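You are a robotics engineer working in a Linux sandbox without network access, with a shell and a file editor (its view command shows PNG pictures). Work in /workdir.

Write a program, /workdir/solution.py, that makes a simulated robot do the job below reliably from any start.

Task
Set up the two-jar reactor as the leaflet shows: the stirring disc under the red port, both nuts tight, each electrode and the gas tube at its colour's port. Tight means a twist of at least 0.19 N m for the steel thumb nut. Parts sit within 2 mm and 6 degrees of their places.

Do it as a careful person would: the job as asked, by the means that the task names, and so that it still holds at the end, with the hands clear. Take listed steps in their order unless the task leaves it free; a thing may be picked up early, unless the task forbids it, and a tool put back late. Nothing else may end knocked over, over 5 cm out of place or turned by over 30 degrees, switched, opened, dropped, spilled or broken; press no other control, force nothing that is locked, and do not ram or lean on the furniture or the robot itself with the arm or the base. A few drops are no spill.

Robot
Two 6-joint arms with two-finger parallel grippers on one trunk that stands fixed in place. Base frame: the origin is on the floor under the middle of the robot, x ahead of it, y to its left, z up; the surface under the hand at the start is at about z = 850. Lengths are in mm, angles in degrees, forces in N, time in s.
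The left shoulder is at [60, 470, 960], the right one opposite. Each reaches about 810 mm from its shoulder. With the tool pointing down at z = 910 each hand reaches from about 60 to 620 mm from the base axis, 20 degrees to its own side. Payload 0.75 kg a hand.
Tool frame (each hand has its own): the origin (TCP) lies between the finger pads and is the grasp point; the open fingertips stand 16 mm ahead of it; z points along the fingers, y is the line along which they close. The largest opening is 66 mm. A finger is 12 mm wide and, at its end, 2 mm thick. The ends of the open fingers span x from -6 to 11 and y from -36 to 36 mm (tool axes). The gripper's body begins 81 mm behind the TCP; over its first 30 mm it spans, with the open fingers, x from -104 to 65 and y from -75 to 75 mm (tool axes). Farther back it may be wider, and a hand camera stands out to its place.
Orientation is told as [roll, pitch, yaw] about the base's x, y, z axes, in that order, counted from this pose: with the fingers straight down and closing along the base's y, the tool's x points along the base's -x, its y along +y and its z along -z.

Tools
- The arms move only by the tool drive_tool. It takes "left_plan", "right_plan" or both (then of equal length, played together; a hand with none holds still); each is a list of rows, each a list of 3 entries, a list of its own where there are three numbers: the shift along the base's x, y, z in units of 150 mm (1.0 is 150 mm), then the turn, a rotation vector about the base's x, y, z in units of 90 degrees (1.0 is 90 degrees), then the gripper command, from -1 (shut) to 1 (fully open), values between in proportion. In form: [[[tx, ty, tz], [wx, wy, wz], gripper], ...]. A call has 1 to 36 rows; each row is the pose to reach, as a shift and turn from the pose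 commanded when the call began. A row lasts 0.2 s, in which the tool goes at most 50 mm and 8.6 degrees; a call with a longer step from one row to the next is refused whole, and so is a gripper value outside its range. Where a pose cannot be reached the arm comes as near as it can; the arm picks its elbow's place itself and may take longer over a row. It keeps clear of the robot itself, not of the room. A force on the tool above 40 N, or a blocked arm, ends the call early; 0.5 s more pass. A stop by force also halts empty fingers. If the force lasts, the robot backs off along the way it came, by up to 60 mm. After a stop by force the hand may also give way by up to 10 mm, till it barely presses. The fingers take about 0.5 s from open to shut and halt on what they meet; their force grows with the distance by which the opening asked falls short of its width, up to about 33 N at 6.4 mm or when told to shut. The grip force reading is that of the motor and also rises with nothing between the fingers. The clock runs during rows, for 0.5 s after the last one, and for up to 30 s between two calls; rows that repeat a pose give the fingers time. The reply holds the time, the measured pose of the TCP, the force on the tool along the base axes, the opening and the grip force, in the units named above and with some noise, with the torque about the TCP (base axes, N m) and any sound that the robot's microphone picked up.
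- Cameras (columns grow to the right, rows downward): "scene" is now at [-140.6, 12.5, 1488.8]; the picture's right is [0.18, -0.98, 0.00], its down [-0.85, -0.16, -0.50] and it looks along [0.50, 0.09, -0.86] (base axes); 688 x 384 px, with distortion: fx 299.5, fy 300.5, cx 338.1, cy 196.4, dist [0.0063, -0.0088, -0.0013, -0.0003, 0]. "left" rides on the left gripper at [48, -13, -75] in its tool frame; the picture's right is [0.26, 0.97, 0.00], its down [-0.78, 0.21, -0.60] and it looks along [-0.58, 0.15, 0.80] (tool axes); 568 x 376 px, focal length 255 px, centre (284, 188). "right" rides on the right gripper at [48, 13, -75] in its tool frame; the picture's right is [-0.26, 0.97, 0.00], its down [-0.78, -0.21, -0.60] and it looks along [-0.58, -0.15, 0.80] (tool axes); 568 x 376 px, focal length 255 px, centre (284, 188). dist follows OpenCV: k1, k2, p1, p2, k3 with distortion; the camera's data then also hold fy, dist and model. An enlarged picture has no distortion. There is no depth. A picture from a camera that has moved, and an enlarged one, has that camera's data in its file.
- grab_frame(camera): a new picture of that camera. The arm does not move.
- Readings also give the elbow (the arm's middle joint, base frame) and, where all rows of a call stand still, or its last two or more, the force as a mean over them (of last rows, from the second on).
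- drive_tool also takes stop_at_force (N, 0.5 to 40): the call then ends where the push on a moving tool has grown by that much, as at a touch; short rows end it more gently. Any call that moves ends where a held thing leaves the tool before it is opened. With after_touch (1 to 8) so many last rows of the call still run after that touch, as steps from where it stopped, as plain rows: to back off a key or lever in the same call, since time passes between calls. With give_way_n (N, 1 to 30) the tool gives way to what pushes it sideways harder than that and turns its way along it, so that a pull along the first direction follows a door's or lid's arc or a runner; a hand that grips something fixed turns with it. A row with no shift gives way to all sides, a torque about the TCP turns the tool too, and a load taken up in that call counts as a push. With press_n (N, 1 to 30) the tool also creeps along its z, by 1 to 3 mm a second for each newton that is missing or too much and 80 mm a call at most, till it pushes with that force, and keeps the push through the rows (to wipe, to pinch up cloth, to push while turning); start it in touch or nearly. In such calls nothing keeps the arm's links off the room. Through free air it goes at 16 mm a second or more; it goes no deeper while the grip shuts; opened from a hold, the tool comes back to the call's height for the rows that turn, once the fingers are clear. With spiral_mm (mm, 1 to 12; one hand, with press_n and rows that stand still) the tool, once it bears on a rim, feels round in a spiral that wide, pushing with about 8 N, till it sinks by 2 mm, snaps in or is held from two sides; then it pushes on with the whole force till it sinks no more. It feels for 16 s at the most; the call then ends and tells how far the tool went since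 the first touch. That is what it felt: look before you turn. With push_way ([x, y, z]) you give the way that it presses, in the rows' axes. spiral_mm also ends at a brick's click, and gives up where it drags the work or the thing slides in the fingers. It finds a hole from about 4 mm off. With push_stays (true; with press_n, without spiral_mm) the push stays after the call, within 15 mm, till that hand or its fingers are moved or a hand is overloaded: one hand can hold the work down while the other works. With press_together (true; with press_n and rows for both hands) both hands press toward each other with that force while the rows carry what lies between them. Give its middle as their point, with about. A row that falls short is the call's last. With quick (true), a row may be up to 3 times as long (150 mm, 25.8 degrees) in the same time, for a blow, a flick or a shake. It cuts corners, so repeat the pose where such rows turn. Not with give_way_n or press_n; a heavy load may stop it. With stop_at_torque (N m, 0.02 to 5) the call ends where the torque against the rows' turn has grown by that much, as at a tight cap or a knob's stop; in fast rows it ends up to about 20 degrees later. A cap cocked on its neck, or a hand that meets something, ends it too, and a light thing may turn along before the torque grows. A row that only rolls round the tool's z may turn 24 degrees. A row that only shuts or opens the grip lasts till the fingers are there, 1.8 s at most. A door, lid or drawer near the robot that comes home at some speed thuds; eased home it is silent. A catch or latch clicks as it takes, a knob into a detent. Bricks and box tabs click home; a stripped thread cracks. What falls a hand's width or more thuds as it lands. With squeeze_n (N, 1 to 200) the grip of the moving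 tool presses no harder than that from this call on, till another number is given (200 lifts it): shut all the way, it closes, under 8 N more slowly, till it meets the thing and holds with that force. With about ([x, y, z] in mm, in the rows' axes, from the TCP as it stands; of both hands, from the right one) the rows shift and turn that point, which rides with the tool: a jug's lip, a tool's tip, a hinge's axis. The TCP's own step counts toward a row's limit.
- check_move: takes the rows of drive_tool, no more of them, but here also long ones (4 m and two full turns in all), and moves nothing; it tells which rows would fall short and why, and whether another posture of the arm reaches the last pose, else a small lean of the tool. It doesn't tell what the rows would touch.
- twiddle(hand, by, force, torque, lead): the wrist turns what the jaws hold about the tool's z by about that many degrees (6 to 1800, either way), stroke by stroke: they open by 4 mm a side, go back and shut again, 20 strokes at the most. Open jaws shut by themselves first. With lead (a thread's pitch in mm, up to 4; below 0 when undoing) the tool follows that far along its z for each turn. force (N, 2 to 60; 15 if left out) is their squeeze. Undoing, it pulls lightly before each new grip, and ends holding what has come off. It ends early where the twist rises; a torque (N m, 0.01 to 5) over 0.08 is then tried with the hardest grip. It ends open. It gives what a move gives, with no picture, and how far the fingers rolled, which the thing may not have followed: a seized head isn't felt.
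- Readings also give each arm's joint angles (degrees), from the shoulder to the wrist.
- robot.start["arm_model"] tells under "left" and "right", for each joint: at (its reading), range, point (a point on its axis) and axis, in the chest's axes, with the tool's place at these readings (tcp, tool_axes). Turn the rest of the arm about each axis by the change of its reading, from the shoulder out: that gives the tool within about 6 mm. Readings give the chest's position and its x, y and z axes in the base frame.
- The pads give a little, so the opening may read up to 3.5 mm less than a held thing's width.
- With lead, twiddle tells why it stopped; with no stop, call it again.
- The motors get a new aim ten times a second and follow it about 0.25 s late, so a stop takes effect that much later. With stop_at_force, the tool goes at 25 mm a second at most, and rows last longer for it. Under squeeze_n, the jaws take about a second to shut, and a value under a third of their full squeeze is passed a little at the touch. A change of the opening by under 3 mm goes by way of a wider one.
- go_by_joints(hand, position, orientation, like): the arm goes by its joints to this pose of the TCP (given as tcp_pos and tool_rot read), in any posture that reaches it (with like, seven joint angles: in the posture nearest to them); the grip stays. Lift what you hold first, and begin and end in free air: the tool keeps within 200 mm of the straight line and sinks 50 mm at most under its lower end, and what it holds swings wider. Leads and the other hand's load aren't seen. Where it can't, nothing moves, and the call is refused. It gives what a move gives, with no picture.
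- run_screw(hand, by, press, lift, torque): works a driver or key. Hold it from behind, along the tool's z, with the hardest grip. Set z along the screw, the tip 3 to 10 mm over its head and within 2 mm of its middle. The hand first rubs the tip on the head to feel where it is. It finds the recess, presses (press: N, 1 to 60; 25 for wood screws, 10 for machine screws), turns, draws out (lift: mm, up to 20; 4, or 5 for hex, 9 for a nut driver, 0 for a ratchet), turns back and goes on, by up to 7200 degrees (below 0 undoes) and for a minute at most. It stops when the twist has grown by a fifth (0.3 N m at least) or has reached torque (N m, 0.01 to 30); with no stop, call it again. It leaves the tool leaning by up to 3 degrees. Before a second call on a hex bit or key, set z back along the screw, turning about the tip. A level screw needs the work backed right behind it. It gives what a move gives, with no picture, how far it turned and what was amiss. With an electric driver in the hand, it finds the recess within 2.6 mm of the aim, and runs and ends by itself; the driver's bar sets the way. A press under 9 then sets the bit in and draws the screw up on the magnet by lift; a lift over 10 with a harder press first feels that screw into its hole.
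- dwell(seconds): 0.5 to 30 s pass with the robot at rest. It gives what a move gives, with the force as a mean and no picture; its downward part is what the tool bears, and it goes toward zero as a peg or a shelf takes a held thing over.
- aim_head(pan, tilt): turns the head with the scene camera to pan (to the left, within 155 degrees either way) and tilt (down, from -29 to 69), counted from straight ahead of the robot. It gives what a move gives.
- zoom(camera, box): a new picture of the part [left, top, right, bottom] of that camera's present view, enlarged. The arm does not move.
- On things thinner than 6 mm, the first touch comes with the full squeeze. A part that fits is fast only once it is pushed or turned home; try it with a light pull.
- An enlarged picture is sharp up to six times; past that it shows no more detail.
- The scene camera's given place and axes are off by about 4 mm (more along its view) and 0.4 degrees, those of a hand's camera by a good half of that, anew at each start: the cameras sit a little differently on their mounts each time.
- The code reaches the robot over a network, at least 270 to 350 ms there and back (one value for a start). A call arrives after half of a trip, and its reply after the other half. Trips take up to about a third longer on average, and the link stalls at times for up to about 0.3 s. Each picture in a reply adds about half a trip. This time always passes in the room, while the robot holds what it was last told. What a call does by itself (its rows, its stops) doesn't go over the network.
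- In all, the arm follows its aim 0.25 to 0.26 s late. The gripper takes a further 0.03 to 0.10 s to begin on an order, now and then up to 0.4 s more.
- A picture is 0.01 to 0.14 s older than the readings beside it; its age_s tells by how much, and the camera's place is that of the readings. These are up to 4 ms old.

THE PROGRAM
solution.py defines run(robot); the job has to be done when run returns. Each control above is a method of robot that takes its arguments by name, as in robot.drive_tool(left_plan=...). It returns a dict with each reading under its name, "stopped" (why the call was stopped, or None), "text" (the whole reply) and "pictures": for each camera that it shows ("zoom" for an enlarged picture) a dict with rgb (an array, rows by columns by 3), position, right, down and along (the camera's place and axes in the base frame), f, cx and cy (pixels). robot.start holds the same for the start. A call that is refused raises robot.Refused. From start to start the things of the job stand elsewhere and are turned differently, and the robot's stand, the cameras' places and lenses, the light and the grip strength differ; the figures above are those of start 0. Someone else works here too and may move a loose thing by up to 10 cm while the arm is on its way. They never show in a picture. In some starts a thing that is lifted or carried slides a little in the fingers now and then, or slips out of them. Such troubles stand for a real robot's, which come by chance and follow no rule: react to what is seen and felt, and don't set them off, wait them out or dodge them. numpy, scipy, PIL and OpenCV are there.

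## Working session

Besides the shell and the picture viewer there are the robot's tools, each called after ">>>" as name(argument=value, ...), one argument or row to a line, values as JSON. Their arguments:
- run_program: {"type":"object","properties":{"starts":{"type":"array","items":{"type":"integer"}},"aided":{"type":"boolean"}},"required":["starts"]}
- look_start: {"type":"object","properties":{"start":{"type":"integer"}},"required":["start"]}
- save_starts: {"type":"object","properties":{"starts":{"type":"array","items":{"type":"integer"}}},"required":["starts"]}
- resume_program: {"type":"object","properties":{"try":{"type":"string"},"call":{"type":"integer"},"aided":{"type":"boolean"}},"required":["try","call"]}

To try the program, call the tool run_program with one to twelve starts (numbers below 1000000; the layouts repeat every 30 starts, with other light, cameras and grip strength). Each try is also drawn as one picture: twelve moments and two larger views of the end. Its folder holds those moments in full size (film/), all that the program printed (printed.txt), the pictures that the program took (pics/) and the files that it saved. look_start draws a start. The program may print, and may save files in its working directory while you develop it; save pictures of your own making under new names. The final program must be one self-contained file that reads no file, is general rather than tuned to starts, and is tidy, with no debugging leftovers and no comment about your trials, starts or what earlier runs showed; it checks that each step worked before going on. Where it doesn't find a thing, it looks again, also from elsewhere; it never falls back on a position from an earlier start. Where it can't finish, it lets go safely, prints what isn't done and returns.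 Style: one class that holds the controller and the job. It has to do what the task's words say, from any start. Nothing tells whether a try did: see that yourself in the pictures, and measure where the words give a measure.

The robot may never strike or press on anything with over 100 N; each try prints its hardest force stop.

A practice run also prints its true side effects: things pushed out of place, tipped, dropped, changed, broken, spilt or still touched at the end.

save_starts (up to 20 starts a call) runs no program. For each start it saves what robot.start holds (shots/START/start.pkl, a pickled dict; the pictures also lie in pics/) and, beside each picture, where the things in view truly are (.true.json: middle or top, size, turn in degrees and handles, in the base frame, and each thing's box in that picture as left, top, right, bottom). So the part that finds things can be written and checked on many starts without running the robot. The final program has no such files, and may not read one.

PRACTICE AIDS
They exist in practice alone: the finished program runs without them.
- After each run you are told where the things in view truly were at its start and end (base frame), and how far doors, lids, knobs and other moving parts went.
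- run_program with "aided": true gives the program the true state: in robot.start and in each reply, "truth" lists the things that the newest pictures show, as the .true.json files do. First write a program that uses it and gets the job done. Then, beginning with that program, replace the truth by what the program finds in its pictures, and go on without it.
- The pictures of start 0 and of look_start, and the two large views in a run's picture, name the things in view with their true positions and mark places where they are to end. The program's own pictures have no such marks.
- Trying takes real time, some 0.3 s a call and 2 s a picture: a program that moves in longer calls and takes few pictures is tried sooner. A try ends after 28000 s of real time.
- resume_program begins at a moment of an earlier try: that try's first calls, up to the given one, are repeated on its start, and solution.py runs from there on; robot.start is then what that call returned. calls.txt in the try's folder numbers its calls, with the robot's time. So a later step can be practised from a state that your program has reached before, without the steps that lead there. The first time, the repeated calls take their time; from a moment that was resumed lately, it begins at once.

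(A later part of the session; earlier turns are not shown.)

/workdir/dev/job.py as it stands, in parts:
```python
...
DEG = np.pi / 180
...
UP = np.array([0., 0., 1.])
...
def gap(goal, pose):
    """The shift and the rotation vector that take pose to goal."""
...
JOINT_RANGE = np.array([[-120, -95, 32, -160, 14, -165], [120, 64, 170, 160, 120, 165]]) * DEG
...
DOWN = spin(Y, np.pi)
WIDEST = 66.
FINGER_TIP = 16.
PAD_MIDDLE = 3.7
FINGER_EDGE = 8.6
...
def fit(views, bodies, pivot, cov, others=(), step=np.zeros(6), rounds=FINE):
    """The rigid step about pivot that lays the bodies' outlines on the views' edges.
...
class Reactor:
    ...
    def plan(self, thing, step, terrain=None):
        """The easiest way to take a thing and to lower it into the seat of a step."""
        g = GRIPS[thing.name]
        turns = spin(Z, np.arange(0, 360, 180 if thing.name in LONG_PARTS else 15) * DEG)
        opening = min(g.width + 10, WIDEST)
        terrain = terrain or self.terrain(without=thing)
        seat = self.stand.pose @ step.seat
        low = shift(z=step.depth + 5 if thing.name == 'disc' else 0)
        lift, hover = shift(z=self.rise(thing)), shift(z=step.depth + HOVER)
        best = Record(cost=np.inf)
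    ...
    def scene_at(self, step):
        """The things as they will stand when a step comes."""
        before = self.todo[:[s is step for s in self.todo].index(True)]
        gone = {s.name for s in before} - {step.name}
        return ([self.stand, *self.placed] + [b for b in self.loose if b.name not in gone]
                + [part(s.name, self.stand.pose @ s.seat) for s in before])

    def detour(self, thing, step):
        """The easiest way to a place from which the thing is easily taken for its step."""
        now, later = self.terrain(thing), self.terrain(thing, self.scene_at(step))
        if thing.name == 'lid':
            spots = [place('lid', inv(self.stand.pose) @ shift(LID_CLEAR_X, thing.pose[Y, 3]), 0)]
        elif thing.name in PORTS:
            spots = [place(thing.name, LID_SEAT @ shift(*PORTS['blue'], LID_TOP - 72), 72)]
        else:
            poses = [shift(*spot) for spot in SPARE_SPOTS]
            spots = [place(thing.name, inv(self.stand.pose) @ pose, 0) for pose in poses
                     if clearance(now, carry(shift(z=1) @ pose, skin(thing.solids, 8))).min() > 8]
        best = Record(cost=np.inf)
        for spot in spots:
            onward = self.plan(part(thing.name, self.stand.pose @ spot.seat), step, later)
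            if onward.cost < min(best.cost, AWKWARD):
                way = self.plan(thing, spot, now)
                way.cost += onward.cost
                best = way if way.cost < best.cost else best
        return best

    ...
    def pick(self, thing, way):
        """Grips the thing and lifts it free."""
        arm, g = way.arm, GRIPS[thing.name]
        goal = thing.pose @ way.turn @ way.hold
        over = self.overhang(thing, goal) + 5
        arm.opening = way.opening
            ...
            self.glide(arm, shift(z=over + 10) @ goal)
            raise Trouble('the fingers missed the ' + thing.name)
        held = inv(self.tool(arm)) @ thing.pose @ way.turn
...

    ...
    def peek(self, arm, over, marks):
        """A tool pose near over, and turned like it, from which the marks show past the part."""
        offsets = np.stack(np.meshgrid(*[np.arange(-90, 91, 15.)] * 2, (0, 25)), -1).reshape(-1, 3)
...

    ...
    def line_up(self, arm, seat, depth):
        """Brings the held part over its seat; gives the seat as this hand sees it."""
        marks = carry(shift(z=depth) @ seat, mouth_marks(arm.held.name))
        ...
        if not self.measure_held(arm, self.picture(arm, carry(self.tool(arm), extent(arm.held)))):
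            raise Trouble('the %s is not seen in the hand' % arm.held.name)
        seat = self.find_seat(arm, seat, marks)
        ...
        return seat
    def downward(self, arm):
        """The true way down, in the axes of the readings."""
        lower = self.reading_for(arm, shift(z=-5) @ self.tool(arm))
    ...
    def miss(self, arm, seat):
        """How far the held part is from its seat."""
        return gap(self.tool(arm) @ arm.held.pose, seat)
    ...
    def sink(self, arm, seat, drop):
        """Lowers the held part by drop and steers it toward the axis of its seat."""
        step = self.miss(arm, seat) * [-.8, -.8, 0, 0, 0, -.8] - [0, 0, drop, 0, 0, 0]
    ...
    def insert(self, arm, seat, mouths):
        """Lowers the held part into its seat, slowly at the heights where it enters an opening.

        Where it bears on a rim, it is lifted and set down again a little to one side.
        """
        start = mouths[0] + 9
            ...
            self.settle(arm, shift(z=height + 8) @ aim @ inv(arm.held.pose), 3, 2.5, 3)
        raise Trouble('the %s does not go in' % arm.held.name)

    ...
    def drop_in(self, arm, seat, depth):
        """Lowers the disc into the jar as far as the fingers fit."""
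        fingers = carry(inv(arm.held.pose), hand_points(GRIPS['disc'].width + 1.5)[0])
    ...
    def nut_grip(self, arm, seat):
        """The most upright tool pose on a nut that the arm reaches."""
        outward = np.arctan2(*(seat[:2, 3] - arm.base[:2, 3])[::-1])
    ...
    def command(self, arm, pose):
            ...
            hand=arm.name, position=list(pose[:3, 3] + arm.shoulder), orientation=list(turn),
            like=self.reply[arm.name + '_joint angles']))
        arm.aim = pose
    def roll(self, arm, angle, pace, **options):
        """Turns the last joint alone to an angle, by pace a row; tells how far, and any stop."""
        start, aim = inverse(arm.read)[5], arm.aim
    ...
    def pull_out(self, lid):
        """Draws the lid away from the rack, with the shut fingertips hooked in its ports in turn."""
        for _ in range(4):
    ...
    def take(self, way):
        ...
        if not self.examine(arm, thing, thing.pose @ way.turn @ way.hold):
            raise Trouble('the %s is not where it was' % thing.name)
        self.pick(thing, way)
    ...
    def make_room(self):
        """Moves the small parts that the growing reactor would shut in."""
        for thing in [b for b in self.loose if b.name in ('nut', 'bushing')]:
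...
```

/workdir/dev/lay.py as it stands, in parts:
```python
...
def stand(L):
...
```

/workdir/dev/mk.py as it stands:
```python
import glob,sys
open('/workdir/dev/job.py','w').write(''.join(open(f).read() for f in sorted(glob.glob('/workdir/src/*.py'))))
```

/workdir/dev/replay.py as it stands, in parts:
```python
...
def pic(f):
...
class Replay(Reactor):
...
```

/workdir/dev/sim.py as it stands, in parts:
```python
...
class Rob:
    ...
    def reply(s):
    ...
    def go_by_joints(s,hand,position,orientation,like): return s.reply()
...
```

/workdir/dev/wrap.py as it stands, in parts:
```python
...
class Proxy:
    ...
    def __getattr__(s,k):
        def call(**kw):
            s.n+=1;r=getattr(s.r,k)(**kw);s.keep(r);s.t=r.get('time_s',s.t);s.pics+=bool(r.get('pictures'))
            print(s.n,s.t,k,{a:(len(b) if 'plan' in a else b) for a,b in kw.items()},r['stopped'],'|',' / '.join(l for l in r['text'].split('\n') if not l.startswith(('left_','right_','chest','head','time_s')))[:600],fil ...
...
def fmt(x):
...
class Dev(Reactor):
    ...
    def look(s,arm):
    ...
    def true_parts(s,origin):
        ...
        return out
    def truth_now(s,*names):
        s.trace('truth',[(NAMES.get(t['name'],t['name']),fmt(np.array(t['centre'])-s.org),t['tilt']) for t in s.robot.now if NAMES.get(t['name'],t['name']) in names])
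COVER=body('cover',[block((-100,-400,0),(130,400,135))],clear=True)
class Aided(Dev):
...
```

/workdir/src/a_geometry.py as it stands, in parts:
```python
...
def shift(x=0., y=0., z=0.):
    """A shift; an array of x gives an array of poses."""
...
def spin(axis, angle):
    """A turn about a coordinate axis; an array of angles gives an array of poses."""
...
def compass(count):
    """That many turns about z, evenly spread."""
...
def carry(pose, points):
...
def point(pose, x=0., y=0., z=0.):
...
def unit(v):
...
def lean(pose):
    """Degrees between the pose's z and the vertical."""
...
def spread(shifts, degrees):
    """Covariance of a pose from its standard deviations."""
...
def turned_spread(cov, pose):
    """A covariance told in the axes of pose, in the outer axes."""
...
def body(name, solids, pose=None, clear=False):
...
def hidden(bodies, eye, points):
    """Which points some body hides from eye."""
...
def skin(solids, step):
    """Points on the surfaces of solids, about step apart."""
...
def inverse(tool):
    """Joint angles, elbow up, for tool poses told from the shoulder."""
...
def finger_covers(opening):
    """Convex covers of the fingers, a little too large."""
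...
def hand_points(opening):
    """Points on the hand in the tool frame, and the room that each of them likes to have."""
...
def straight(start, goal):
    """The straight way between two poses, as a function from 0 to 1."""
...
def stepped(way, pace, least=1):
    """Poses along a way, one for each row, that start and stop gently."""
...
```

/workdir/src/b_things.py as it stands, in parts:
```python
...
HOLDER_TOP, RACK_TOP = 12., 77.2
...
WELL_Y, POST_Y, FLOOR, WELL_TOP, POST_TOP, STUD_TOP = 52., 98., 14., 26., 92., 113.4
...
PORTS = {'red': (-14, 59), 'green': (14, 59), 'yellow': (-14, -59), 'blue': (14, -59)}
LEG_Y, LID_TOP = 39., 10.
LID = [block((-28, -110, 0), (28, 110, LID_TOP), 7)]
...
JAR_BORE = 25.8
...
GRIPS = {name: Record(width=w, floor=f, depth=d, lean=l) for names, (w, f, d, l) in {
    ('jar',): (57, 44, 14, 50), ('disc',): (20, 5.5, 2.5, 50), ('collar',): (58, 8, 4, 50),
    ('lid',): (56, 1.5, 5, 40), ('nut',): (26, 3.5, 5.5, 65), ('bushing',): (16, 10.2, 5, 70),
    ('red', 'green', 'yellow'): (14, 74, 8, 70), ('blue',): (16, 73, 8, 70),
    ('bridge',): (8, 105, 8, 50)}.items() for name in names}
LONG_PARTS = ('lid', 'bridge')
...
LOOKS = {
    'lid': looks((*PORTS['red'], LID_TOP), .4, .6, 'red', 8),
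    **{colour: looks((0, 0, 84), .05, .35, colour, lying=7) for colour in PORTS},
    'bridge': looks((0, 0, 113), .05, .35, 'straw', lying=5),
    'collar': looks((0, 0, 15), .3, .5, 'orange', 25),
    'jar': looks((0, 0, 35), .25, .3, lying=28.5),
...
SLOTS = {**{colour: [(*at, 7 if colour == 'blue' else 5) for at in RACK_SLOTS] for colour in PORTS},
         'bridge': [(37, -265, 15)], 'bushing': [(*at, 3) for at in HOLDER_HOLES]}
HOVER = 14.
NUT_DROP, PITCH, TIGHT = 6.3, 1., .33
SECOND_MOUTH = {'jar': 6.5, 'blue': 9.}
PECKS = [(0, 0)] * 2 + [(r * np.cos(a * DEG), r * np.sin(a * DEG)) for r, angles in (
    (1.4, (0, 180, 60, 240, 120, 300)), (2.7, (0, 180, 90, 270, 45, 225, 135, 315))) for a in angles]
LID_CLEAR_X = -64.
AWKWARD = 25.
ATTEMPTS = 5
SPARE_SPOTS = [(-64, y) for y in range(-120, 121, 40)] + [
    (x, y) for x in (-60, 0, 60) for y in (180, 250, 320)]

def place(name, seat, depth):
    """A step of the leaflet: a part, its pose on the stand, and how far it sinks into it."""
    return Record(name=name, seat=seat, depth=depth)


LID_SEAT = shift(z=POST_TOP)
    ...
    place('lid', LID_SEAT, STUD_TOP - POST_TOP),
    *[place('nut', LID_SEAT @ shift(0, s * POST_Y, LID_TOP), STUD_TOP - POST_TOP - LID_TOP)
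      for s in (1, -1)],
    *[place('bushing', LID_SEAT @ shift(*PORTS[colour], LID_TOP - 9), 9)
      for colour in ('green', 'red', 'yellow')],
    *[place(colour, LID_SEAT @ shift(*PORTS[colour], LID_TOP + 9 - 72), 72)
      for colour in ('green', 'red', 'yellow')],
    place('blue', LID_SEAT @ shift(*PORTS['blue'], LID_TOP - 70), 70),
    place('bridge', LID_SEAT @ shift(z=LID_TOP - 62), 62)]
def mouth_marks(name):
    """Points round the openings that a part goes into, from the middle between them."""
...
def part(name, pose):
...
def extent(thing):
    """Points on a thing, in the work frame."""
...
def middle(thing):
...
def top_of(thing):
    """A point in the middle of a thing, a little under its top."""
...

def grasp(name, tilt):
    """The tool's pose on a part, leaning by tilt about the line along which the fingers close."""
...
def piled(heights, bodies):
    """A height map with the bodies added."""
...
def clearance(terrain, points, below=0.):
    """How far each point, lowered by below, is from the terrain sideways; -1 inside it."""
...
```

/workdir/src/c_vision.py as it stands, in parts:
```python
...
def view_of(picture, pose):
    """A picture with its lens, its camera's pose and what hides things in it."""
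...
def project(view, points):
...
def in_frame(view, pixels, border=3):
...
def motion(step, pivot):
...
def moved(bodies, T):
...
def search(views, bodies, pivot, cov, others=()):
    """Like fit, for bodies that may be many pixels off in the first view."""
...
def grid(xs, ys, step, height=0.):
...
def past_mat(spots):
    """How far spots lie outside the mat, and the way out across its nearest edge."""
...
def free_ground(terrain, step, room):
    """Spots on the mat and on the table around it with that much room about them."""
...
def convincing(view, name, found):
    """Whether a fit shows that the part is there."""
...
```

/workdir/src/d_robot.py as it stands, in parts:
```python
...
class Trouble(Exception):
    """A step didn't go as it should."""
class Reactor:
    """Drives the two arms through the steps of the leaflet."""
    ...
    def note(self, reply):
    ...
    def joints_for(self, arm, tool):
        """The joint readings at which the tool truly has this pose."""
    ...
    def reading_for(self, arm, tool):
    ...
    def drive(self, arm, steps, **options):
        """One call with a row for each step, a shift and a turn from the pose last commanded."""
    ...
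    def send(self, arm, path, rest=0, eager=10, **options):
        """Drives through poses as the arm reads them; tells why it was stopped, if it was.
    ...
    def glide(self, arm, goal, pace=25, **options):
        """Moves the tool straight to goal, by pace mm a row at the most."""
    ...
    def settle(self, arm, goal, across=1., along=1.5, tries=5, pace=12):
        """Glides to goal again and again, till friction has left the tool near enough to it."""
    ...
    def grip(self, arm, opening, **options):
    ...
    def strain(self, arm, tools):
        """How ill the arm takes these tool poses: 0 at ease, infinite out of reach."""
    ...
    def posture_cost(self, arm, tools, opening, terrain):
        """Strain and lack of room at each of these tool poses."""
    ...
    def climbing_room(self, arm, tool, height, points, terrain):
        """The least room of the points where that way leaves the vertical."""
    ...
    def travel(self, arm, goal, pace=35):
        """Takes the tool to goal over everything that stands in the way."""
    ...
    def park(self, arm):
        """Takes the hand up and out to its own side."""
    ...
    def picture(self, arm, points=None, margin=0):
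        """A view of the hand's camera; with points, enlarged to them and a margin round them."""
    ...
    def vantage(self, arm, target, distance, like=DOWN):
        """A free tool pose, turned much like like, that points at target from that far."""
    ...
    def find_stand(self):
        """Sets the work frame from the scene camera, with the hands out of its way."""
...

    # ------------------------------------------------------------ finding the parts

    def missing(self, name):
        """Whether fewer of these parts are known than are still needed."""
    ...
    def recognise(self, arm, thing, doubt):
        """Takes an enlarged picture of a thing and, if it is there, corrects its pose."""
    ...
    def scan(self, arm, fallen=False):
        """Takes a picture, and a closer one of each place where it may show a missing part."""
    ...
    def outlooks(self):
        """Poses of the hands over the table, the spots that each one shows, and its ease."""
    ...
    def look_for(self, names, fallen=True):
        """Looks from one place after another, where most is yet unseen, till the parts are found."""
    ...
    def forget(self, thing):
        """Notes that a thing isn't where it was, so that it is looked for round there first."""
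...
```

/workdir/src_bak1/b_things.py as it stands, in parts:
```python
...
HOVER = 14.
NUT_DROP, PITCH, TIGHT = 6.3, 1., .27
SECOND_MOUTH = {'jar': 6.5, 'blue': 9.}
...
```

```bash
cd /workdir; cat > src/e_handling.py <<'E'

    # ------------------------------------------------------------ planning

    def plan(self, thing, step, terrain=None):
        """The easiest way to take a thing and to lower it into the seat of a step."""
        g = GRIPS[thing.name]
        turns = compass(2 if thing.name in LONG_PARTS else 24)
        opening = min(g.width + 10, WIDEST)
        terrain = terrain or self.terrain(without=thing)
        seat = self.stand.pose @ step.seat
        low = shift(z=step.depth + 5 if thing.name == 'disc' else 0)
        lift, hover = shift(z=rise(thing)), shift(z=step.depth + HOVER)
        best = Record(cost=np.inf)
        for tilt in sorted(np.arange(-g.lean, g.lean + 1, 5), key=abs):
            hold = grasp(thing.name, tilt * DEG)
            picks, places = thing.pose @ turns @ hold, seat @ turns @ hold
            points = np.r_[hand_points(opening)[0], carry(inv(hold), skin(thing.solids, 8))]
            for arm in self.arms:
                if (tilt / 15) ** 2 > best.cost:
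                    return best
                taking = (self.posture_cost(arm, picks, opening, terrain)
                          + self.strain(arm, lift @ picks) / 2)
                if taking.min() > best.cost - 1e-6:
                    continue
                giving = (self.posture_cost(arm, low @ places, opening - 4, terrain)
                          + self.strain(arm, hover @ places))
                costs = (taking[:, None] + giving + self.unrest * self.dice.random(len(turns))
                         + (tilt / 15) ** 2 + 4 * max(tilt - step.tilt, 0))
                if thing.name == 'lid':
                    costs[0, 1] = costs[1, 0] = np.inf
                i, j = np.unravel_index(costs.argmin(), costs.shape)
                if costs[i, j] < best.cost:
                    room = min(self.climbing_room(arm, tool, 330, points, terrain)
                               for tool in (lift @ picks[i], hover @ places[j]))
                    cost = costs[i, j] + (np.interp(room, [0, 9], [40, 0]) if room > 0 else np.inf)
                    if cost < best.cost:
                        best = Record(arm=arm, thing=thing, cost=cost, hold=hold, turn=turns[i],
                                      tilt=tilt, seat=step.seat @ turns[j], depth=step.depth,
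                                      opening=opening)
        return best

    def scene_at(self, step):
        """The things as they will stand when a step comes."""
        before = self.todo[:[s is step for s in self.todo].index(True)]
        gone = {s.name for s in before} - {step.name}
        return ([self.stand, *self.placed] + [b for b in self.loose if b.name not in gone]
                + [part(s.name, self.stand.pose @ s.seat) for s in before])

    def detour(self, thing, step):
        """The easiest way to a place from which the thing is easily taken for its step."""
        now, later = self.terrain(thing), self.terrain(thing, self.scene_at(step))
        if thing.name == 'lid':
            spots = [place('lid', inv(self.stand.pose) @ shift(LID_CLEAR_X, thing.pose[Y, 3]), 0)]
        elif thing.name in ELECTRODES:
            spots = [place(thing.name, LID_SEAT @ shift(*PORTS['blue'], LID_TOP - 72), 72)]
        elif thing.name in SLOTS and thing.name != 'bushing':
            spots = []
        else:
            poses = [shift(*spot) for spot in SPARE_SPOTS]
            spots = [place(thing.name, inv(self.stand.pose) @ pose, 0) for pose in poses
                     if clearance(now, carry(shift(z=1) @ pose, skin(thing.solids, 8))).min() > 8]
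        best = Record(cost=np.inf)
        for spot in spots:
            onward = self.plan(part(thing.name, self.stand.pose @ spot.seat), step, later)
            if onward.cost < min(best.cost, 2 * AWKWARD):
                way = self.plan(thing, spot, now)
                way.cost += onward.cost
                best = way if way.cost < best.cost else best
        return best

    # ------------------------------------------------------------ picking

    def examine(self, arm, thing, like):
        """Looks at a thing from close by and corrects its pose."""
        arm.opening = WIDEST
        long = thing.name in LONG_PARTS
        for distance, doubt in ((70, 3), (120, 6)):
            self.travel(arm, self.vantage(arm, top_of(thing), distance + 40 * long, like))
            self.look(arm)
            if self.recognise(arm, thing, doubt + 3 * long).good:
                return
        self.forget(thing)
        raise Trouble('the %s is not where it was' % thing.name)

    def take(self, way):
        """Grips a thing and lifts it free."""
        arm, thing, g = way.arm, way.thing, GRIPS[way.thing.name]
        self.trace('plan', thing.name, arm.name, way.tilt, way.cost, thing.pose, way.seat)
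        on_thing = way.turn @ way.hold
        self.examine(arm, thing, thing.pose @ on_thing)
        over = overhang(thing, thing.pose @ on_thing) + 5
        arm.opening = way.opening
        self.travel(arm, shift(z=over + 8) @ thing.pose @ on_thing)
        seen = self.recognise(arm, thing, 1.5)
        if seen.count > 25 and seen.score < .6 * LOOKS[thing.name].match:
            raise Trouble('the %s has gone from under the hand' % thing.name)
        goal = thing.pose @ on_thing
        self.settle(arm, shift(z=over) @ goal, 1.5, 4)
        self.glide(arm, shift(z=3) @ goal, 8)
        self.settle(arm, goal, 1.2, 1., 6)
        self.grip(arm, 0)
        self.trace('grip', gap(self.tool(arm), goal), arm.width)
        if not fits(thing.name, arm.width):
            self.grip(arm, way.opening)
            self.glide(arm, shift(z=over + 10) @ goal)
            raise Trouble('the fingers missed the ' + thing.name)
        held = inv(self.tool(arm)) @ thing.pose @ way.turn
        held[Y, 3] -= point(held, z=g.floor + g.depth)[Y]
        arm.held = part(thing.name, held)
        arm.source = thing.pose @ way.turn, rise(thing) - 10 if stands_in_hole(thing) else 0
        self.loose = [b for b in self.loose if b is not thing]
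        self.glide(arm, shift(z=rise(thing)) @ self.tool(arm), 8)
        if not fits(thing.name, arm.width):
            raise Trouble('the %s slipped out of the fingers' % thing.name)
        self.checkpoint()

    def pull_out(self):
        """Draws the lid away from the rack, with the shut fingertips hooked in its ports in turn."""
        for lid in [b for b in self.loose if b.name == 'lid' and b.pose[Z, 3] < 10] * 5:
            ports = carry(lid.pose, np.array([[*at, LID_TOP] for at in PORTS.values()]))
            ports = [min(end, key=lambda port: port[X]) for end in (ports[:2], ports[2:])]
            other, port = sorted(ports, key=lambda port: port[X])
            pull = shift(max(LID_CLEAR_X - 16 - port[X], -45))
            if pull[X, 3] > -8:
                return
            yaws, tilts = np.meshgrid(np.arange(-30, 31, 10) * DEG, np.arange(25, 46, 5) * DEG)
            tools = (shift(*port) @ spin(Z, yaws.ravel()) @ spin(Y, -tilts.ravel()) @ DOWN
                     @ shift(1 - FINGER_EDGE, 0, -FINGER_TIP))
            terrain = self.terrain(without=lid)
            costs = [self.posture_cost(arm, tools, 0, terrain) + (abs(yaws) + tilts).ravel() * 5
                     + self.posture_cost(arm, pull @ tools, 0, terrain) for arm in self.arms]
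            k, i = np.unravel_index(np.argmin(costs), np.shape(costs))
            arm, tool = self.arms[k], tools[i]
            self.trace('pull', arm.name, tool, costs[k][i], pull)
            if costs[k][i] == np.inf:
                return
            before = lid.pose
            self.examine(arm, lid, tool)
            tool = shift(*point(lid.pose @ inv(before), *port) - port) @ tool
            arm.opening = 0
            self.travel(arm, shift(z=12) @ tool)
            self.settle(arm, shift(z=2) @ tool, 1, 2, 3)
            self.send(arm, [arm.read] * 5, press_n=4, push_way=self.downward(arm))
            tool = self.tool(arm)
            path = stepped(straight(arm.read, self.reading_for(arm, pull @ tool)), 4)
            self.send(arm, path, 1, press_n=4, push_way=self.downward(arm))
            drawn = gap(self.tool(arm), tool)[:3]
            self.glide(arm, shift(z=20) @ self.tool(arm), 8)
            swing = np.cross(port - other, drawn)[Z] / norm(port - other) ** 2
            lid.pose = motion([0, 0, 0, 0, 0, swing], other) @ lid.pose
            self.examine(arm, lid, tool)

    # ------------------------------------------------------------ placing

    def measure_held(self, arm):
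        """Corrects the pose of the held part in the hand, where it may have slid."""
        tool = self.tool(arm)
        thing, = moved([arm.held], tool)
        view = self.picture(arm, extent(thing), 5)
        pivot = point(tool, PAD_MIDDLE, 0, 10)
        fits = []
        for doubt in (1.5, 5):
            cov = turned_spread(spread((doubt, .4, doubt), (1, 2 * doubt, .7)), tool)
            fits.append(search([view], [thing], pivot, cov, self.things()))
        found = fits[int(fits[1].score > 1.15 * fits[0].score)]
        thing.pose = motion(found.step, pivot) @ thing.pose
        self.trace('held', view, [thing], *fits)
        if found.score < .25:
            raise Trouble('the %s is not seen in the hand' % thing.name)
        arm.held.pose = inv(tool) @ thing.pose

    def peek(self, arm, over, marks):
        """A tool pose near over, and turned like it, from which the marks show past the part."""
        offsets = np.r_[grid((-90, 91), (-90, 91), 15), grid((-90, 91), (-90, 91), 15, 25)]
        view = view_of(self.robot.start['pictures'][arm.name], over @ arm.mount)
        spots = (marks - offsets[:, None]).reshape(-1, 3)
        covers = [body('fingers', finger_covers(arm.width), over), *moved([arm.held], over)]
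        shown = in_frame(view, project(view, spots), 15) & ~hidden(covers, view.pose[:3, 3], spots)
        tools = shift(*offsets.T) @ over
        room = clearance(self.terrain(), carry(tools, extent(arm.held)), 8).min(1)
        costs = (self.posture_cost(arm, tools, arm.width, self.terrain()) + 100 * (room < 9)
                 + norm(offsets, axis=1) / 6 - 40 * shown.reshape(len(offsets), -1).mean(1))
        return tools[costs.argmin()] if np.isfinite(costs.min()) else over

    def find_seat(self, arm, seat, marks):
        """The seat as this hand sees it, and a close view of it; follows the stand if it slid."""
        hosts = [self.stand] + [b for b in self.placed if b.name in ('lid', 'bushing')]
        others = self.things(*hosts) + (moved([arm.held], self.tool(arm)) if arm.held else [])
        centre = marks.mean(0)
        wide, close = self.look(arm), self.picture(arm, marks, 22)
        found = search([wide, close], hosts, centre, spread((2.5, 2.5, .4), (.15, .15, 1)), others)
        self.trace('host', close, moved(hosts, motion(found.step, centre)), found)
        if found.count < 30 or found.score < .4:
            return seat, close
        slide = motion(found.step * [1, 1, 0, 0, 0, 1], centre)
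        if norm(found.step[:2]) + 100 * abs(found.step[5]) > 1.5:
            for thing in [self.stand, *self.placed]:
                thing.pose = slide @ thing.pose
        return shift(z=found.step[Z]) @ slide @ seat, close

    def line_up(self, arm, seat, depth):
        """Brings the held part over its seat; gives the seat as this hand sees it."""
        marks = carry(shift(z=depth) @ seat, mouth_marks(arm.held.name))
        hover = shift(z=depth + HOVER)
        self.travel(arm, self.peek(arm, hover @ seat @ inv(arm.held.pose), marks), 30)
        self.measure_held(arm)
        seat = self.find_seat(arm, seat, marks)[0]
        self.travel(arm, hover @ seat @ inv(arm.held.pose), 20)
        return seat

    def downward(self, arm):
        """The true way down, in the axes of the readings."""
        lower = self.reading_for(arm, shift(z=-5) @ self.tool(arm))
        return unit(lower[:3, 3] - arm.read[:3, 3]).tolist()

    def miss(self, arm, seat):
        """How far the held part is from its seat."""
        return gap(self.tool(arm) @ arm.held.pose, seat)

    def sink(self, arm, seat, drop):
        """Lowers the held part by drop and steers it toward the axis of its seat."""
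        step = self.miss(arm, seat) * [-.8, -.8, 0, 0, 0, -.8] - [0, 0, drop, 0, 0, 0]
        tool = self.tool(arm)
        return self.glide(arm, motion(step, (tool @ arm.held.pose)[:3, 3]) @ tool, 4, eager=0)

    def insert(self, arm, seat, mouths):
        """Lowers the held part into its seat, slowly at the heights where it enters an opening.

        Where it bears on a rim, it is lifted, measured anew and set down a little to one side.
        """
        self.settle(arm, shift(z=mouths[0] + 9) @ seat @ inv(arm.held.pose), 1.2, 3, 3)
        heading = np.arctan2(*self.tool(arm)[1::-1, X])
        for peck in PECKS:
            aim = shift(*point(spin(Z, heading), *peck)) @ seat
            height, slack = self.miss(arm, seat)[Z], 0.
            for _ in range(40):
                mouth = max([m for m in mouths if m - 2.5 < height], default=-9)
                drop = np.clip(min(height - mouth - 6, height + 1), 2.2, 12)
                if self.sink(arm, aim, drop):
                    raise Trouble('the %s was stopped on its way in' % arm.held.name)
                before, height = height, self.miss(arm, seat)[Z]
                slack = slack + drop - (before - height) if before - height < .5 * drop else 0
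                self.trace('down', self.miss(arm, aim), slack, arm.force)
                at_rim = min(abs(height - np.array(mouths))) < 2.5
                if height < -1.5 or slack > (4 if height < 1.5 else 6 if height < 3 or at_rim else 13):
                    break
            self.drive(arm, [np.array([0, 0, max(slack - 1, 0), 0, 0, 0])])
            if height < 3:
                return
            self.settle(arm, shift(z=height + 8) @ aim @ inv(arm.held.pose), 3, 2.5, 3)
            self.trace('stall', height)
            self.measure_held(arm)
        raise Trouble('the %s does not go in' % arm.held.name)

    def drop_in(self, arm, seat, depth):
        """Lowers the disc into the jar as far as the fingers fit."""
        fingers = carry(inv(arm.held.pose), hand_points(GRIPS['disc'].width + 1.5)[0])
        dip = fingers[norm(fingers[:, :2], axis=1) > JAR_BORE - 1, Z].min() - 1
        goal = shift(z=depth - dip) @ seat @ inv(arm.held.pose)
        self.settle(arm, shift(z=dip) @ goal, 1, 3, 3)
        self.glide(arm, shift(z=4) @ goal, 6)
        self.settle(arm, goal, .6, 1.5, 6)
        self.trace('over', self.miss(arm, seat), arm.force, dip)
        self.release(arm, 1.5, dip + 12)

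    def release(self, arm, play=8, clear=12):
        """Opens the fingers and lifts them off the part."""
        thing, = moved([arm.held], self.tool(arm))
        self.grip(arm, GRIPS[thing.name].width + play)
        arm.held = None
        self.glide(arm, shift(z=overhang(thing, self.tool(arm)) + clear) @ self.tool(arm), 8)

    def set_down(self, arm, seat, depth):
        """Puts the held part into a seat of that depth, or on the ground; gives it as it is left."""
        name = arm.held.name
        seat = self.line_up(arm, seat, depth)
        if name == 'disc' and depth:
            self.drop_in(arm, seat, depth)
        elif depth:
            self.insert(arm, seat, [depth, SECOND_MOUTH.get(name, depth)])
            self.release(arm)
        else:
            self.glide(arm, shift(z=3) @ seat @ inv(arm.held.pose), 5)
            self.settle(arm, shift(z=-.8) @ seat @ inv(arm.held.pose), 2, 1.2, 3)
            self.release(arm)
        self.loose.append(part(name, seat))
        return self.loose[-1]

    def shift_to(self, way):
        self.take(way)
        return self.set_down(way.arm, self.stand.pose @ way.seat, way.depth)

    def sighting(self, arm, thing, like):
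        """Looks at a part that should sit in the reactor; gives the fit if it shows about there."""
        arm.opening = WIDEST
        cov = (spread((6, 6, .6), 1) if thing.name == 'disc' else
               spread((.5, .5, 2.5), (2, 2, .5)))
        for distance in np.array([70, 120]) + 40 * (thing.name in LONG_PARTS):
            self.travel(arm, self.vantage(arm, top_of(thing), distance, like))
            seat, view = self.find_seat(arm, thing.pose, extent(thing))
            found = search([view], [part(thing.name, seat)], point(seat), cov, self.things(thing))
            found.pose = motion(found.step, point(seat)) @ seat
            self.trace('sits_' + thing.name, view, [part(thing.name, found.pose)], found)
            if convincing(view, thing.name, found):
                return found
        return None

    # ------------------------------------------------------------ the nuts

    def nut_grip(self, arm, seat):
        """The most upright tool pose on a nut that the arm reaches."""
        outward = np.arctan2(*(seat[:2, 3] - arm.base[:2, 3])[::-1])
        for tilt in np.arange(0, 30) * DEG:
            tool = (shift(*point(seat, z=9.5)) @ spin(Z, outward) @ spin(Y, -tilt) @ DOWN
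                    @ shift(z=3.5 - FINGER_TIP))
            if self.joints_for(arm, shift(z=12) @ tool)[2] > JOINT_RANGE[0, 2] + DEG:
                break
        return tool

    def reset_aim(self, arm):
        """Commands the present pose outright, so that the commanded pose is known exactly."""
        pose = arm.read
        turn = Rotation.from_matrix(pose[:3, :3] @ DOWN[:3, :3].T).as_euler('xyz', degrees=True)
        with suppress(self.robot.Refused):
            self.note(self.robot.go_by_joints(
                hand=arm.name, position=list(pose[:3, 3] + arm.shoulder), orientation=list(turn),
                like=self.reply[arm.name + '_joint angles']))
            arm.aim = pose

    def roll(self, arm, angle, pace, **options):
        """Turns the last joint alone to an angle, by pace a row; tells how far, and any stop."""
        start, aim = inverse(arm.read)[5], arm.aim
        turns = np.linspace(0, angle - start, 2 + int(abs(angle - start) / pace))
        stopped = self.drive(arm, [np.r_[0, 0, 0, turn * aim[:3, Z]] for turn in turns], **options)
        turned = inverse(arm.read)[5] - start
        if stopped:
            back = stepped(straight(arm.aim, aim @ spin(Z, turned)), 30)
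            self.drive(arm, [gap(pose, arm.aim) for pose in back])
        return turned, stopped or ''

    def close_on_nut(self, arm, tool, angle, opening):
        """Rolls the open hand to an angle a little above a tool pose, sinks to it and grips."""
        rest = self.joints_for(arm, tool)[5]
        self.glide(arm, shift(z=7) @ tool @ spin(Z, inverse(arm.read)[5] - rest), 8)
        self.roll(arm, angle, 23 * DEG)
        goal = tool @ spin(Z, angle - rest)
        self.trace('back', gap(self.tool(arm), goal), arm.twist)
        self.settle(arm, goal, 1., 1.5, 4)
        self.grip(arm, opening)
        self.trace('gripped', gap(self.tool(arm), goal), arm.width, arm.force)
        if arm.width < GRIPS['nut'].width - 3:
            raise Trouble('the fingers missed the nut on its stud')

    def tighten(self, arm):
        """Turns the gripped nut by small steps till it is tight; gives the twist that it bore."""
        step = np.r_[0, 0, 0, 2.5 * DEG * arm.aim[:3, Z]]
        borne = last = 0
        for count in range(24):
            stopped = self.drive(arm, [step] * 3)
            borne, last = max(borne, min(last, arm.twist)), arm.twist
            self.trace('tight', inverse(arm.read)[5] / DEG, arm.twist, stopped)
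            if stopped or borne > 1.3 * TIGHT or (count > 9 and borne < .1):
                break
        self.drive(arm, [-step])
        return borne

    def screw_on(self, nut):
        """Runs a nut that sits on its stud down to the lid, stroke by stroke, and tightens it."""
        arm = min(self.arms, key=lambda arm: norm(arm.base[:2, 3] - nut.pose[:2, 3]))
        seen = self.sighting(arm, nut, self.nut_grip(arm, nut.pose))
        if not seen:
            raise Trouble('the nut is not seen on its stud')
        seat = shift(*seen.pose[:2, 3], POST_TOP + LID_TOP)
        height = np.clip(seen.pose[Z, 3] - seat[Z, 3], 0, NUT_DROP)
        tool = self.nut_grip(arm, seat)
        swing = min(1.6 * np.arcsin(6 / max(lean(tool @ DOWN), 6)), 140 * DEG)
        wide, soft = GRIPS['nut'].width + 18, GRIPS['nut'].width - 4.5
        arm.opening = wide
        self.travel(arm, shift(z=height + 20) @ tool)
        self.reset_aim(arm)
        self.trace('screw', arm.name, lean(tool @ DOWN), height)
        self.checkpoint()
        borne = 0
        for _ in range(int((height + 3) / PITCH * np.pi / swing) + 2):
            self.close_on_nut(arm, shift(z=height) @ tool, -swing, soft)
            turned, stopped = self.roll(arm, swing, 18 * DEG, stop_at_torque=.15)
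            height = max(height - PITCH * turned / (2 * np.pi), 0)
            nut.pose = shift(*nut.pose[:2, 3], seat[Z, 3] + height)
            self.trace('turned', turned / DEG, height, gap(self.tool(arm), tool)[:3], arm.twist, arm.force, stopped[-90:-50])
            self.grip(arm, wide)
            if 'torque' in stopped:
                self.close_on_nut(arm, shift(z=height) @ tool, -30 * DEG, 0)
                borne = self.tighten(arm)
                self.grip(arm, wide)
                if borne > TIGHT:
                    break
        self.glide(arm, shift(z=25) @ self.tool(arm), 8)
        if borne < TIGHT:
            raise Trouble('the nut does not get tight')
        nut.pose = shift(*nut.pose[:2, 3], seat[Z, 3])
        seen = self.sighting(arm, nut, tool)
        if not seen or seen.step[Z] > 2:
            raise Trouble('the nut is not seen down on the lid')

    # ------------------------------------------------------------ the job

    def make_room(self):
        """Moves the small parts that the growing reactor would shut in."""
        for thing in [b for b in self.loose if b.name in ('nut', 'bushing')]:
            steps = [s for s in self.todo if s.name == thing.name]
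            cost = min(self.plan(thing, step, self.terrain(thing, self.scene_at(step))).cost
                       for step in steps)
            if cost > AWKWARD:
                way = self.detour(thing, steps[-1])
                if way.cost + 10 < cost:
                    self.shift_to(way)

    def accept(self, arm, thing, seat):
        """Checks by a picture that a part sits in its seat, and counts it to the reactor."""
        seen = self.sighting(arm, thing, self.tool(arm))
        if not seen:
            self.forget(thing)
            raise Trouble('the %s is not seen in its place' % thing.name)
        thing.pose = seen.pose
        off = abs(seen.step)
        if thing.name != 'disc' and (off[:3].max() > 2.5 or norm(off[3:5]) > 5 * DEG):
            raise Trouble('the %s does not sit right' % thing.name)
        self.loose = [b for b in self.loose if b is not thing]
        self.placed.append(part(thing.name, self.stand.pose @ seat))

    def put_in(self, step):
        """Fetches a part, by way of a better place if it lies awkwardly, and seats it."""
        seat = self.stand.pose @ step.seat
        if self.missing(step.name) and self.unrest:
            arm = min(self.arms, key=lambda arm: norm(arm.base[:2, 3] - seat[:2, 3]))
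            with suppress(Trouble):
                self.loose.append(part(step.name, seat))
                wish = self.wish
                return self.accept(arm, self.loose[-1], step.seat)
            self.wish = wish
        self.look_for([step.name])
        self.pull_out()
        things = [b for b in self.loose if b.name == step.name]
        things = [b for b in things if norm(b.pose[:3, 3] - seat[:3, 3]) < 20] or things
        if not things:
            raise Trouble('no %s is found' % step.name)
        way = min((self.plan(thing, step) for thing in things), key=lambda way: way.cost)
        if way.cost > AWKWARD:
            other = min((self.detour(thing, step) for thing in things), key=lambda way: way.cost)
            if other.cost + 10 < way.cost:
                way = self.plan(self.shift_to(other), step)
        if way.cost == np.inf:
            raise Trouble('there is no way to take the ' + step.name)
        self.accept(way.arm, self.shift_to(way), way.seat)

    def let_go(self):
        """Empties the hands: what they hold goes back to where it was taken from."""
        for arm in self.arms:
            if arm.held:
                self.grip(arm, 0)
                if fits(arm.held.name, arm.width):
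                    with suppress(Trouble, self.robot.Refused):
                        self.set_down(arm, *arm.source)
            if arm.held:
                if fits(arm.held.name, arm.width):
                    with suppress(Trouble, self.robot.Refused):
                        self.lay_down(arm)
                self.forget(*moved([arm.held], self.tool(arm)))
                self.release(arm)

    def lay_down(self, arm):
        """Lowers the held part to the freest of the spare spots, however it lies in the hand."""
        thing, = moved([arm.held], self.tool(arm))
        foot = np.r_[middle(thing)[:2], extent(thing)[:, Z].min()]
        tools = shift(*(np.c_[SPARE_SPOTS, np.ones(len(SPARE_SPOTS))] - foot).T) @ self.tool(arm)
        room = clearance(self.terrain(), carry(tools, extent(arm.held))).min(1)
        costs = self.posture_cost(arm, tools, arm.width, self.terrain()) - 5 * room
        self.travel(arm, tools[costs.argmin()], 20)

    def persist(self, action, *arguments):
        """Does something, and after a mishap again, each time a little differently."""
        for attempt in range(ATTEMPTS):
            self.unrest = 5 * attempt
            try:
                return action(*arguments)
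            except (Trouble, self.robot.Refused) as trouble:
                print('Mishap: %s.' % trouble)
                self.trace('trouble', trouble)
                self.let_go()
        raise Trouble('%d attempts have failed' % ATTEMPTS)

    def survey(self):
        """Finds the board, calibrates the arms and finds the parts."""
        self.find_stand()
        for arm in self.arms:
            self.persist(self.calibrate, arm)
        self.persist(self.look_for, LOOKS, False)
        self.unknown = []

    def work(self):
        """Does the steps of the leaflet in their order."""
        doing = 'finding the parts'
        try:
            self.survey()
            with suppress(Trouble):
                self.persist(self.pull_out)
                self.persist(self.make_room)
            while self.todo:
                doing = 'placing the ' + self.todo[0].name
                self.persist(self.put_in, self.todo[0])
                self.step_done()
                if self.todo.pop(0).name == 'nut':
                    doing = 'tightening the nut'
                    self.persist(self.screw_on, self.placed[-1])
            print('The reactor is set up.')
        except (Trouble, self.robot.Refused) as trouble:
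            print('Stopped while %s: %s.' % (doing, trouble))
            print('Not done:', ', '.join(step.name for step in self.todo))
        for arm in self.arms:
            with suppress(Trouble, self.robot.Refused):
                self.park(arm)

    def trace(self, *items):
        pass

    def checkpoint(self):
        pass

    def step_done(self):
        pass


def run(robot):
    Reactor(robot).work()
E
python3 - <<'E'
p='/workdir/src/b_things.py';s=open(p).read()
s=s.replace('''def place(name, seat, depth):
    """A step of the leaflet: a part, its pose on the stand, and how far it sinks into it."""
    return Record(name=name, seat=seat, depth=depth)
''','''def place(name, seat, depth, tilt=90):
    """A step of the leaflet: a part, its pose on the stand, how far it sinks into it, and the
    tool's tilt up to which the hand's camera sees enough of the part.
    """
    return Record(name=name, seat=seat, depth=depth, tilt=tilt)
''')
s=s.replace('''    *[place('nut', LID_SEAT @ shift(0, s * POST_Y, LID_TOP), STUD_TOP - POST_TOP - LID_TOP)
      for s in (1, -1)],
    *[place('bushing', LID_SEAT @ shift(*PORTS[colour], LID_TOP - 9), 9)
      for colour in ('green', 'red', 'yellow')],
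    *[place(colour, LID_SEAT @ shift(*PORTS[colour], LID_TOP + 9 - 72), 72)
      for colour in ('green', 'red', 'yellow')],
''','''    *[place('nut', LID_SEAT @ shift(0, s * POST_Y, LID_TOP + NUT_DROP),
            STUD_TOP - POST_TOP - LID_TOP - NUT_DROP) for s in (1, -1)],
    *[place('bushing', LID_SEAT @ shift(*PORTS[colour], LID_TOP - 9), 9) for colour in ELECTRODES],
    *[place(colour, LID_SEAT @ shift(*PORTS[colour], LID_TOP + 9 - 72), 72, 30)
      for colour in ELECTRODES],
''')
s=s.replace("LEG_Y, LID_TOP = 39., 10.","ELECTRODES = ('green', 'red', 'yellow')\nLEG_Y, LID_TOP = 39., 10.")
s=s.replace("NUT_DROP, PITCH, TIGHT = 6.3, 1., .33","NUT_DROP, PITCH, TIGHT = 6.3, 1., .27")
s=s.replace('''def grasp(name, tilt):''','''def stands_in_hole(thing):
    return thing.name in (*PORTS, 'bridge') and lean(thing.pose) < 45


def rise(thing):
    """How far a thing has to be lifted to be free of what it stands in."""
    foot = thing.pose[Z, 3]
    rim = RACK_TOP if foot < 20 else POST_TOP + LID_TOP + 9
    return rim + 10 - foot if stands_in_hole(thing) else 30


def overhang(thing, tool):
    """How far the tool has to rise for its fingertips to be level with the thing's top."""
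    tips = carry(tool, hand_points(GRIPS[thing.name].width)[0])[:, Z].min()
    return max(extent(thing)[:, Z].max() - tips, 0)


def fits(name, opening):
    """Whether fingers that were told to shut and read this opening hold such a part."""
    return GRIPS[name].width - 5 < opening < GRIPS[name].width + 2


def grasp(name, tilt):''')
open(p,'w').write(s)
p='/workdir/src/e_handling.py';s=open(p).read()
s=s.replace('''        fits = []
        for doubt in (1.5, 5):''','''        tries = []
        for doubt in (1.5, 5):''').replace("fits.append(search","tries.append(search").replace("found = fits[int(fits[1].score > 1.15 * fits[0].score)]","found = tries[int(tries[1].score > 1.15 * tries[0].score)]").replace("[thing], *fits)","[thing], *tries)")
open(p,'w').write(s)

p='/workdir/dev/wrap.py';s=open(p).read()
s=s[:s.index("COVER=body(")]
s=s.replace('''    def truth_now(s,*names):''','''    def step_done(s):
        if not hasattr(s,'org'): return
        s.truth_now(s.todo[0].name,'jar stand');s.checkpoint()
    def survey(s):
        super().survey()
        if not s.robot.truth: return
        s.org=np.r_[lay.stand(list(s.robot.truth.values())),856];T=s.true_parts(s.org);out=[];s.truths=list(s.robot.truth.values())
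        for b in s.loose:
            t=min([x for x in T if x.name==b.name] or [b],key=lambda x:norm(middle(x)-middle(b)));e=norm(middle(t)[:2]-middle(b)[:2])
            if e>2.5 or t is b or 2<lean(b.pose): out.append('%s(%d,%d):%.0fmm,%.0fdeg'%(b.name,*b.pose[:2,3],e,lean(b.pose)))
        print('survey %ds %d pics cpu %d'%(s.robot.t,s.robot.pics,time.process_time()),'missing',[n for n in LOOKS if s.missing(n)],*out)
        s.checkpoint()
    def truth_now(s,*names):''')
open(p,'w').write(s)
E
python3 dev/mk.py; cat > solution.py <<'E'
import sys
sys.path.insert(0,'/workdir/dev')
from wrap import *
def run(robot):
    s=Dev(robot);s.survey()
E
cat > dev/t_look.py <<'E'
from replay import *
s=Replay('017_start15');t=time.process_time()
s.ground=piled(s.ground,[s.board,s.shades[1]])
s.spots=np.r_[free_ground(s.terrain(things=[s.stand]),16,6),grid((30,110),(-370,-150),16,RACK_TOP)]+12*UP;s.wish=np.exp(-np.maximum(past_mat(s.spots)[0],0)/70)
arms,tools,shown,ease=s.outlooks();print(shown.shape,time.process_time()-t,(shown.sum(0)==0).mean())
rarity=(shown.sum(0)+5.)**-.5;w0=s.wish.copy()
for i in range(14):
    k=(shown@(s.wish*rarity)*ease).argmax();ease[k]=0;s.wish[shown[k]]*=.25
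    print(arms[k].name,fmt(tools[k]),'%.2f'%(w0[(s.wish==w0)&(shown.sum(0)>0)].sum()/w0.sum()))
s.robot.next=pic(s.files[1]);s.robot.zoom=lambda **k:{'pictures':{'zoom':s.robot.next}}
t=time.process_time();s.scan(s.arms[0],True);print(time.process_time()-t)
E
cd dev; python3 t_look.py
```

```text
(1127, 1374) 6.273546660999999 0.0
left [-20.0 360.0 195.0 180.0 -15.0 90.0] 0.60
right [100.0 -240.0 195.0 180.0 -15.0 90.0] 0.31
right [40.0 -120.0 195.0 180.0 -15.0 90.0] 0.17
left [-20.0 300.0 195.0 180.0 -15.0 90.0] 0.11
right [100.0 -420.0 195.0 -180.0 -15.0 -90.0] 0.06
left [-20.0 480.0 195.0 180.0 -15.0 90.0] 0.03
right [-80.0 -60.0 195.0 180.0 5.0 180.0] 0.02
right [-20.0 -360.0 195.0 180.0 -15.0 180.0] 0.01
left [-20.0 240.0 195.0 180.0 -15.0 90.0] 0.01
left [40.0 420.0 195.0 180.0 -15.0 90.0] 0.01
right [100.0 -360.0 195.0 -180.0 -15.0 -90.0] 0.00
right [-140.0 -120.0 195.0 180.0 5.0 180.0] 0.00
left [-80.0 480.0 195.0 180.0 -15.0 90.0] 0.00
right [100.0 -480.0 195.0 -180.0 -15.0 -90.0] 0.00
11.267602418000001
```

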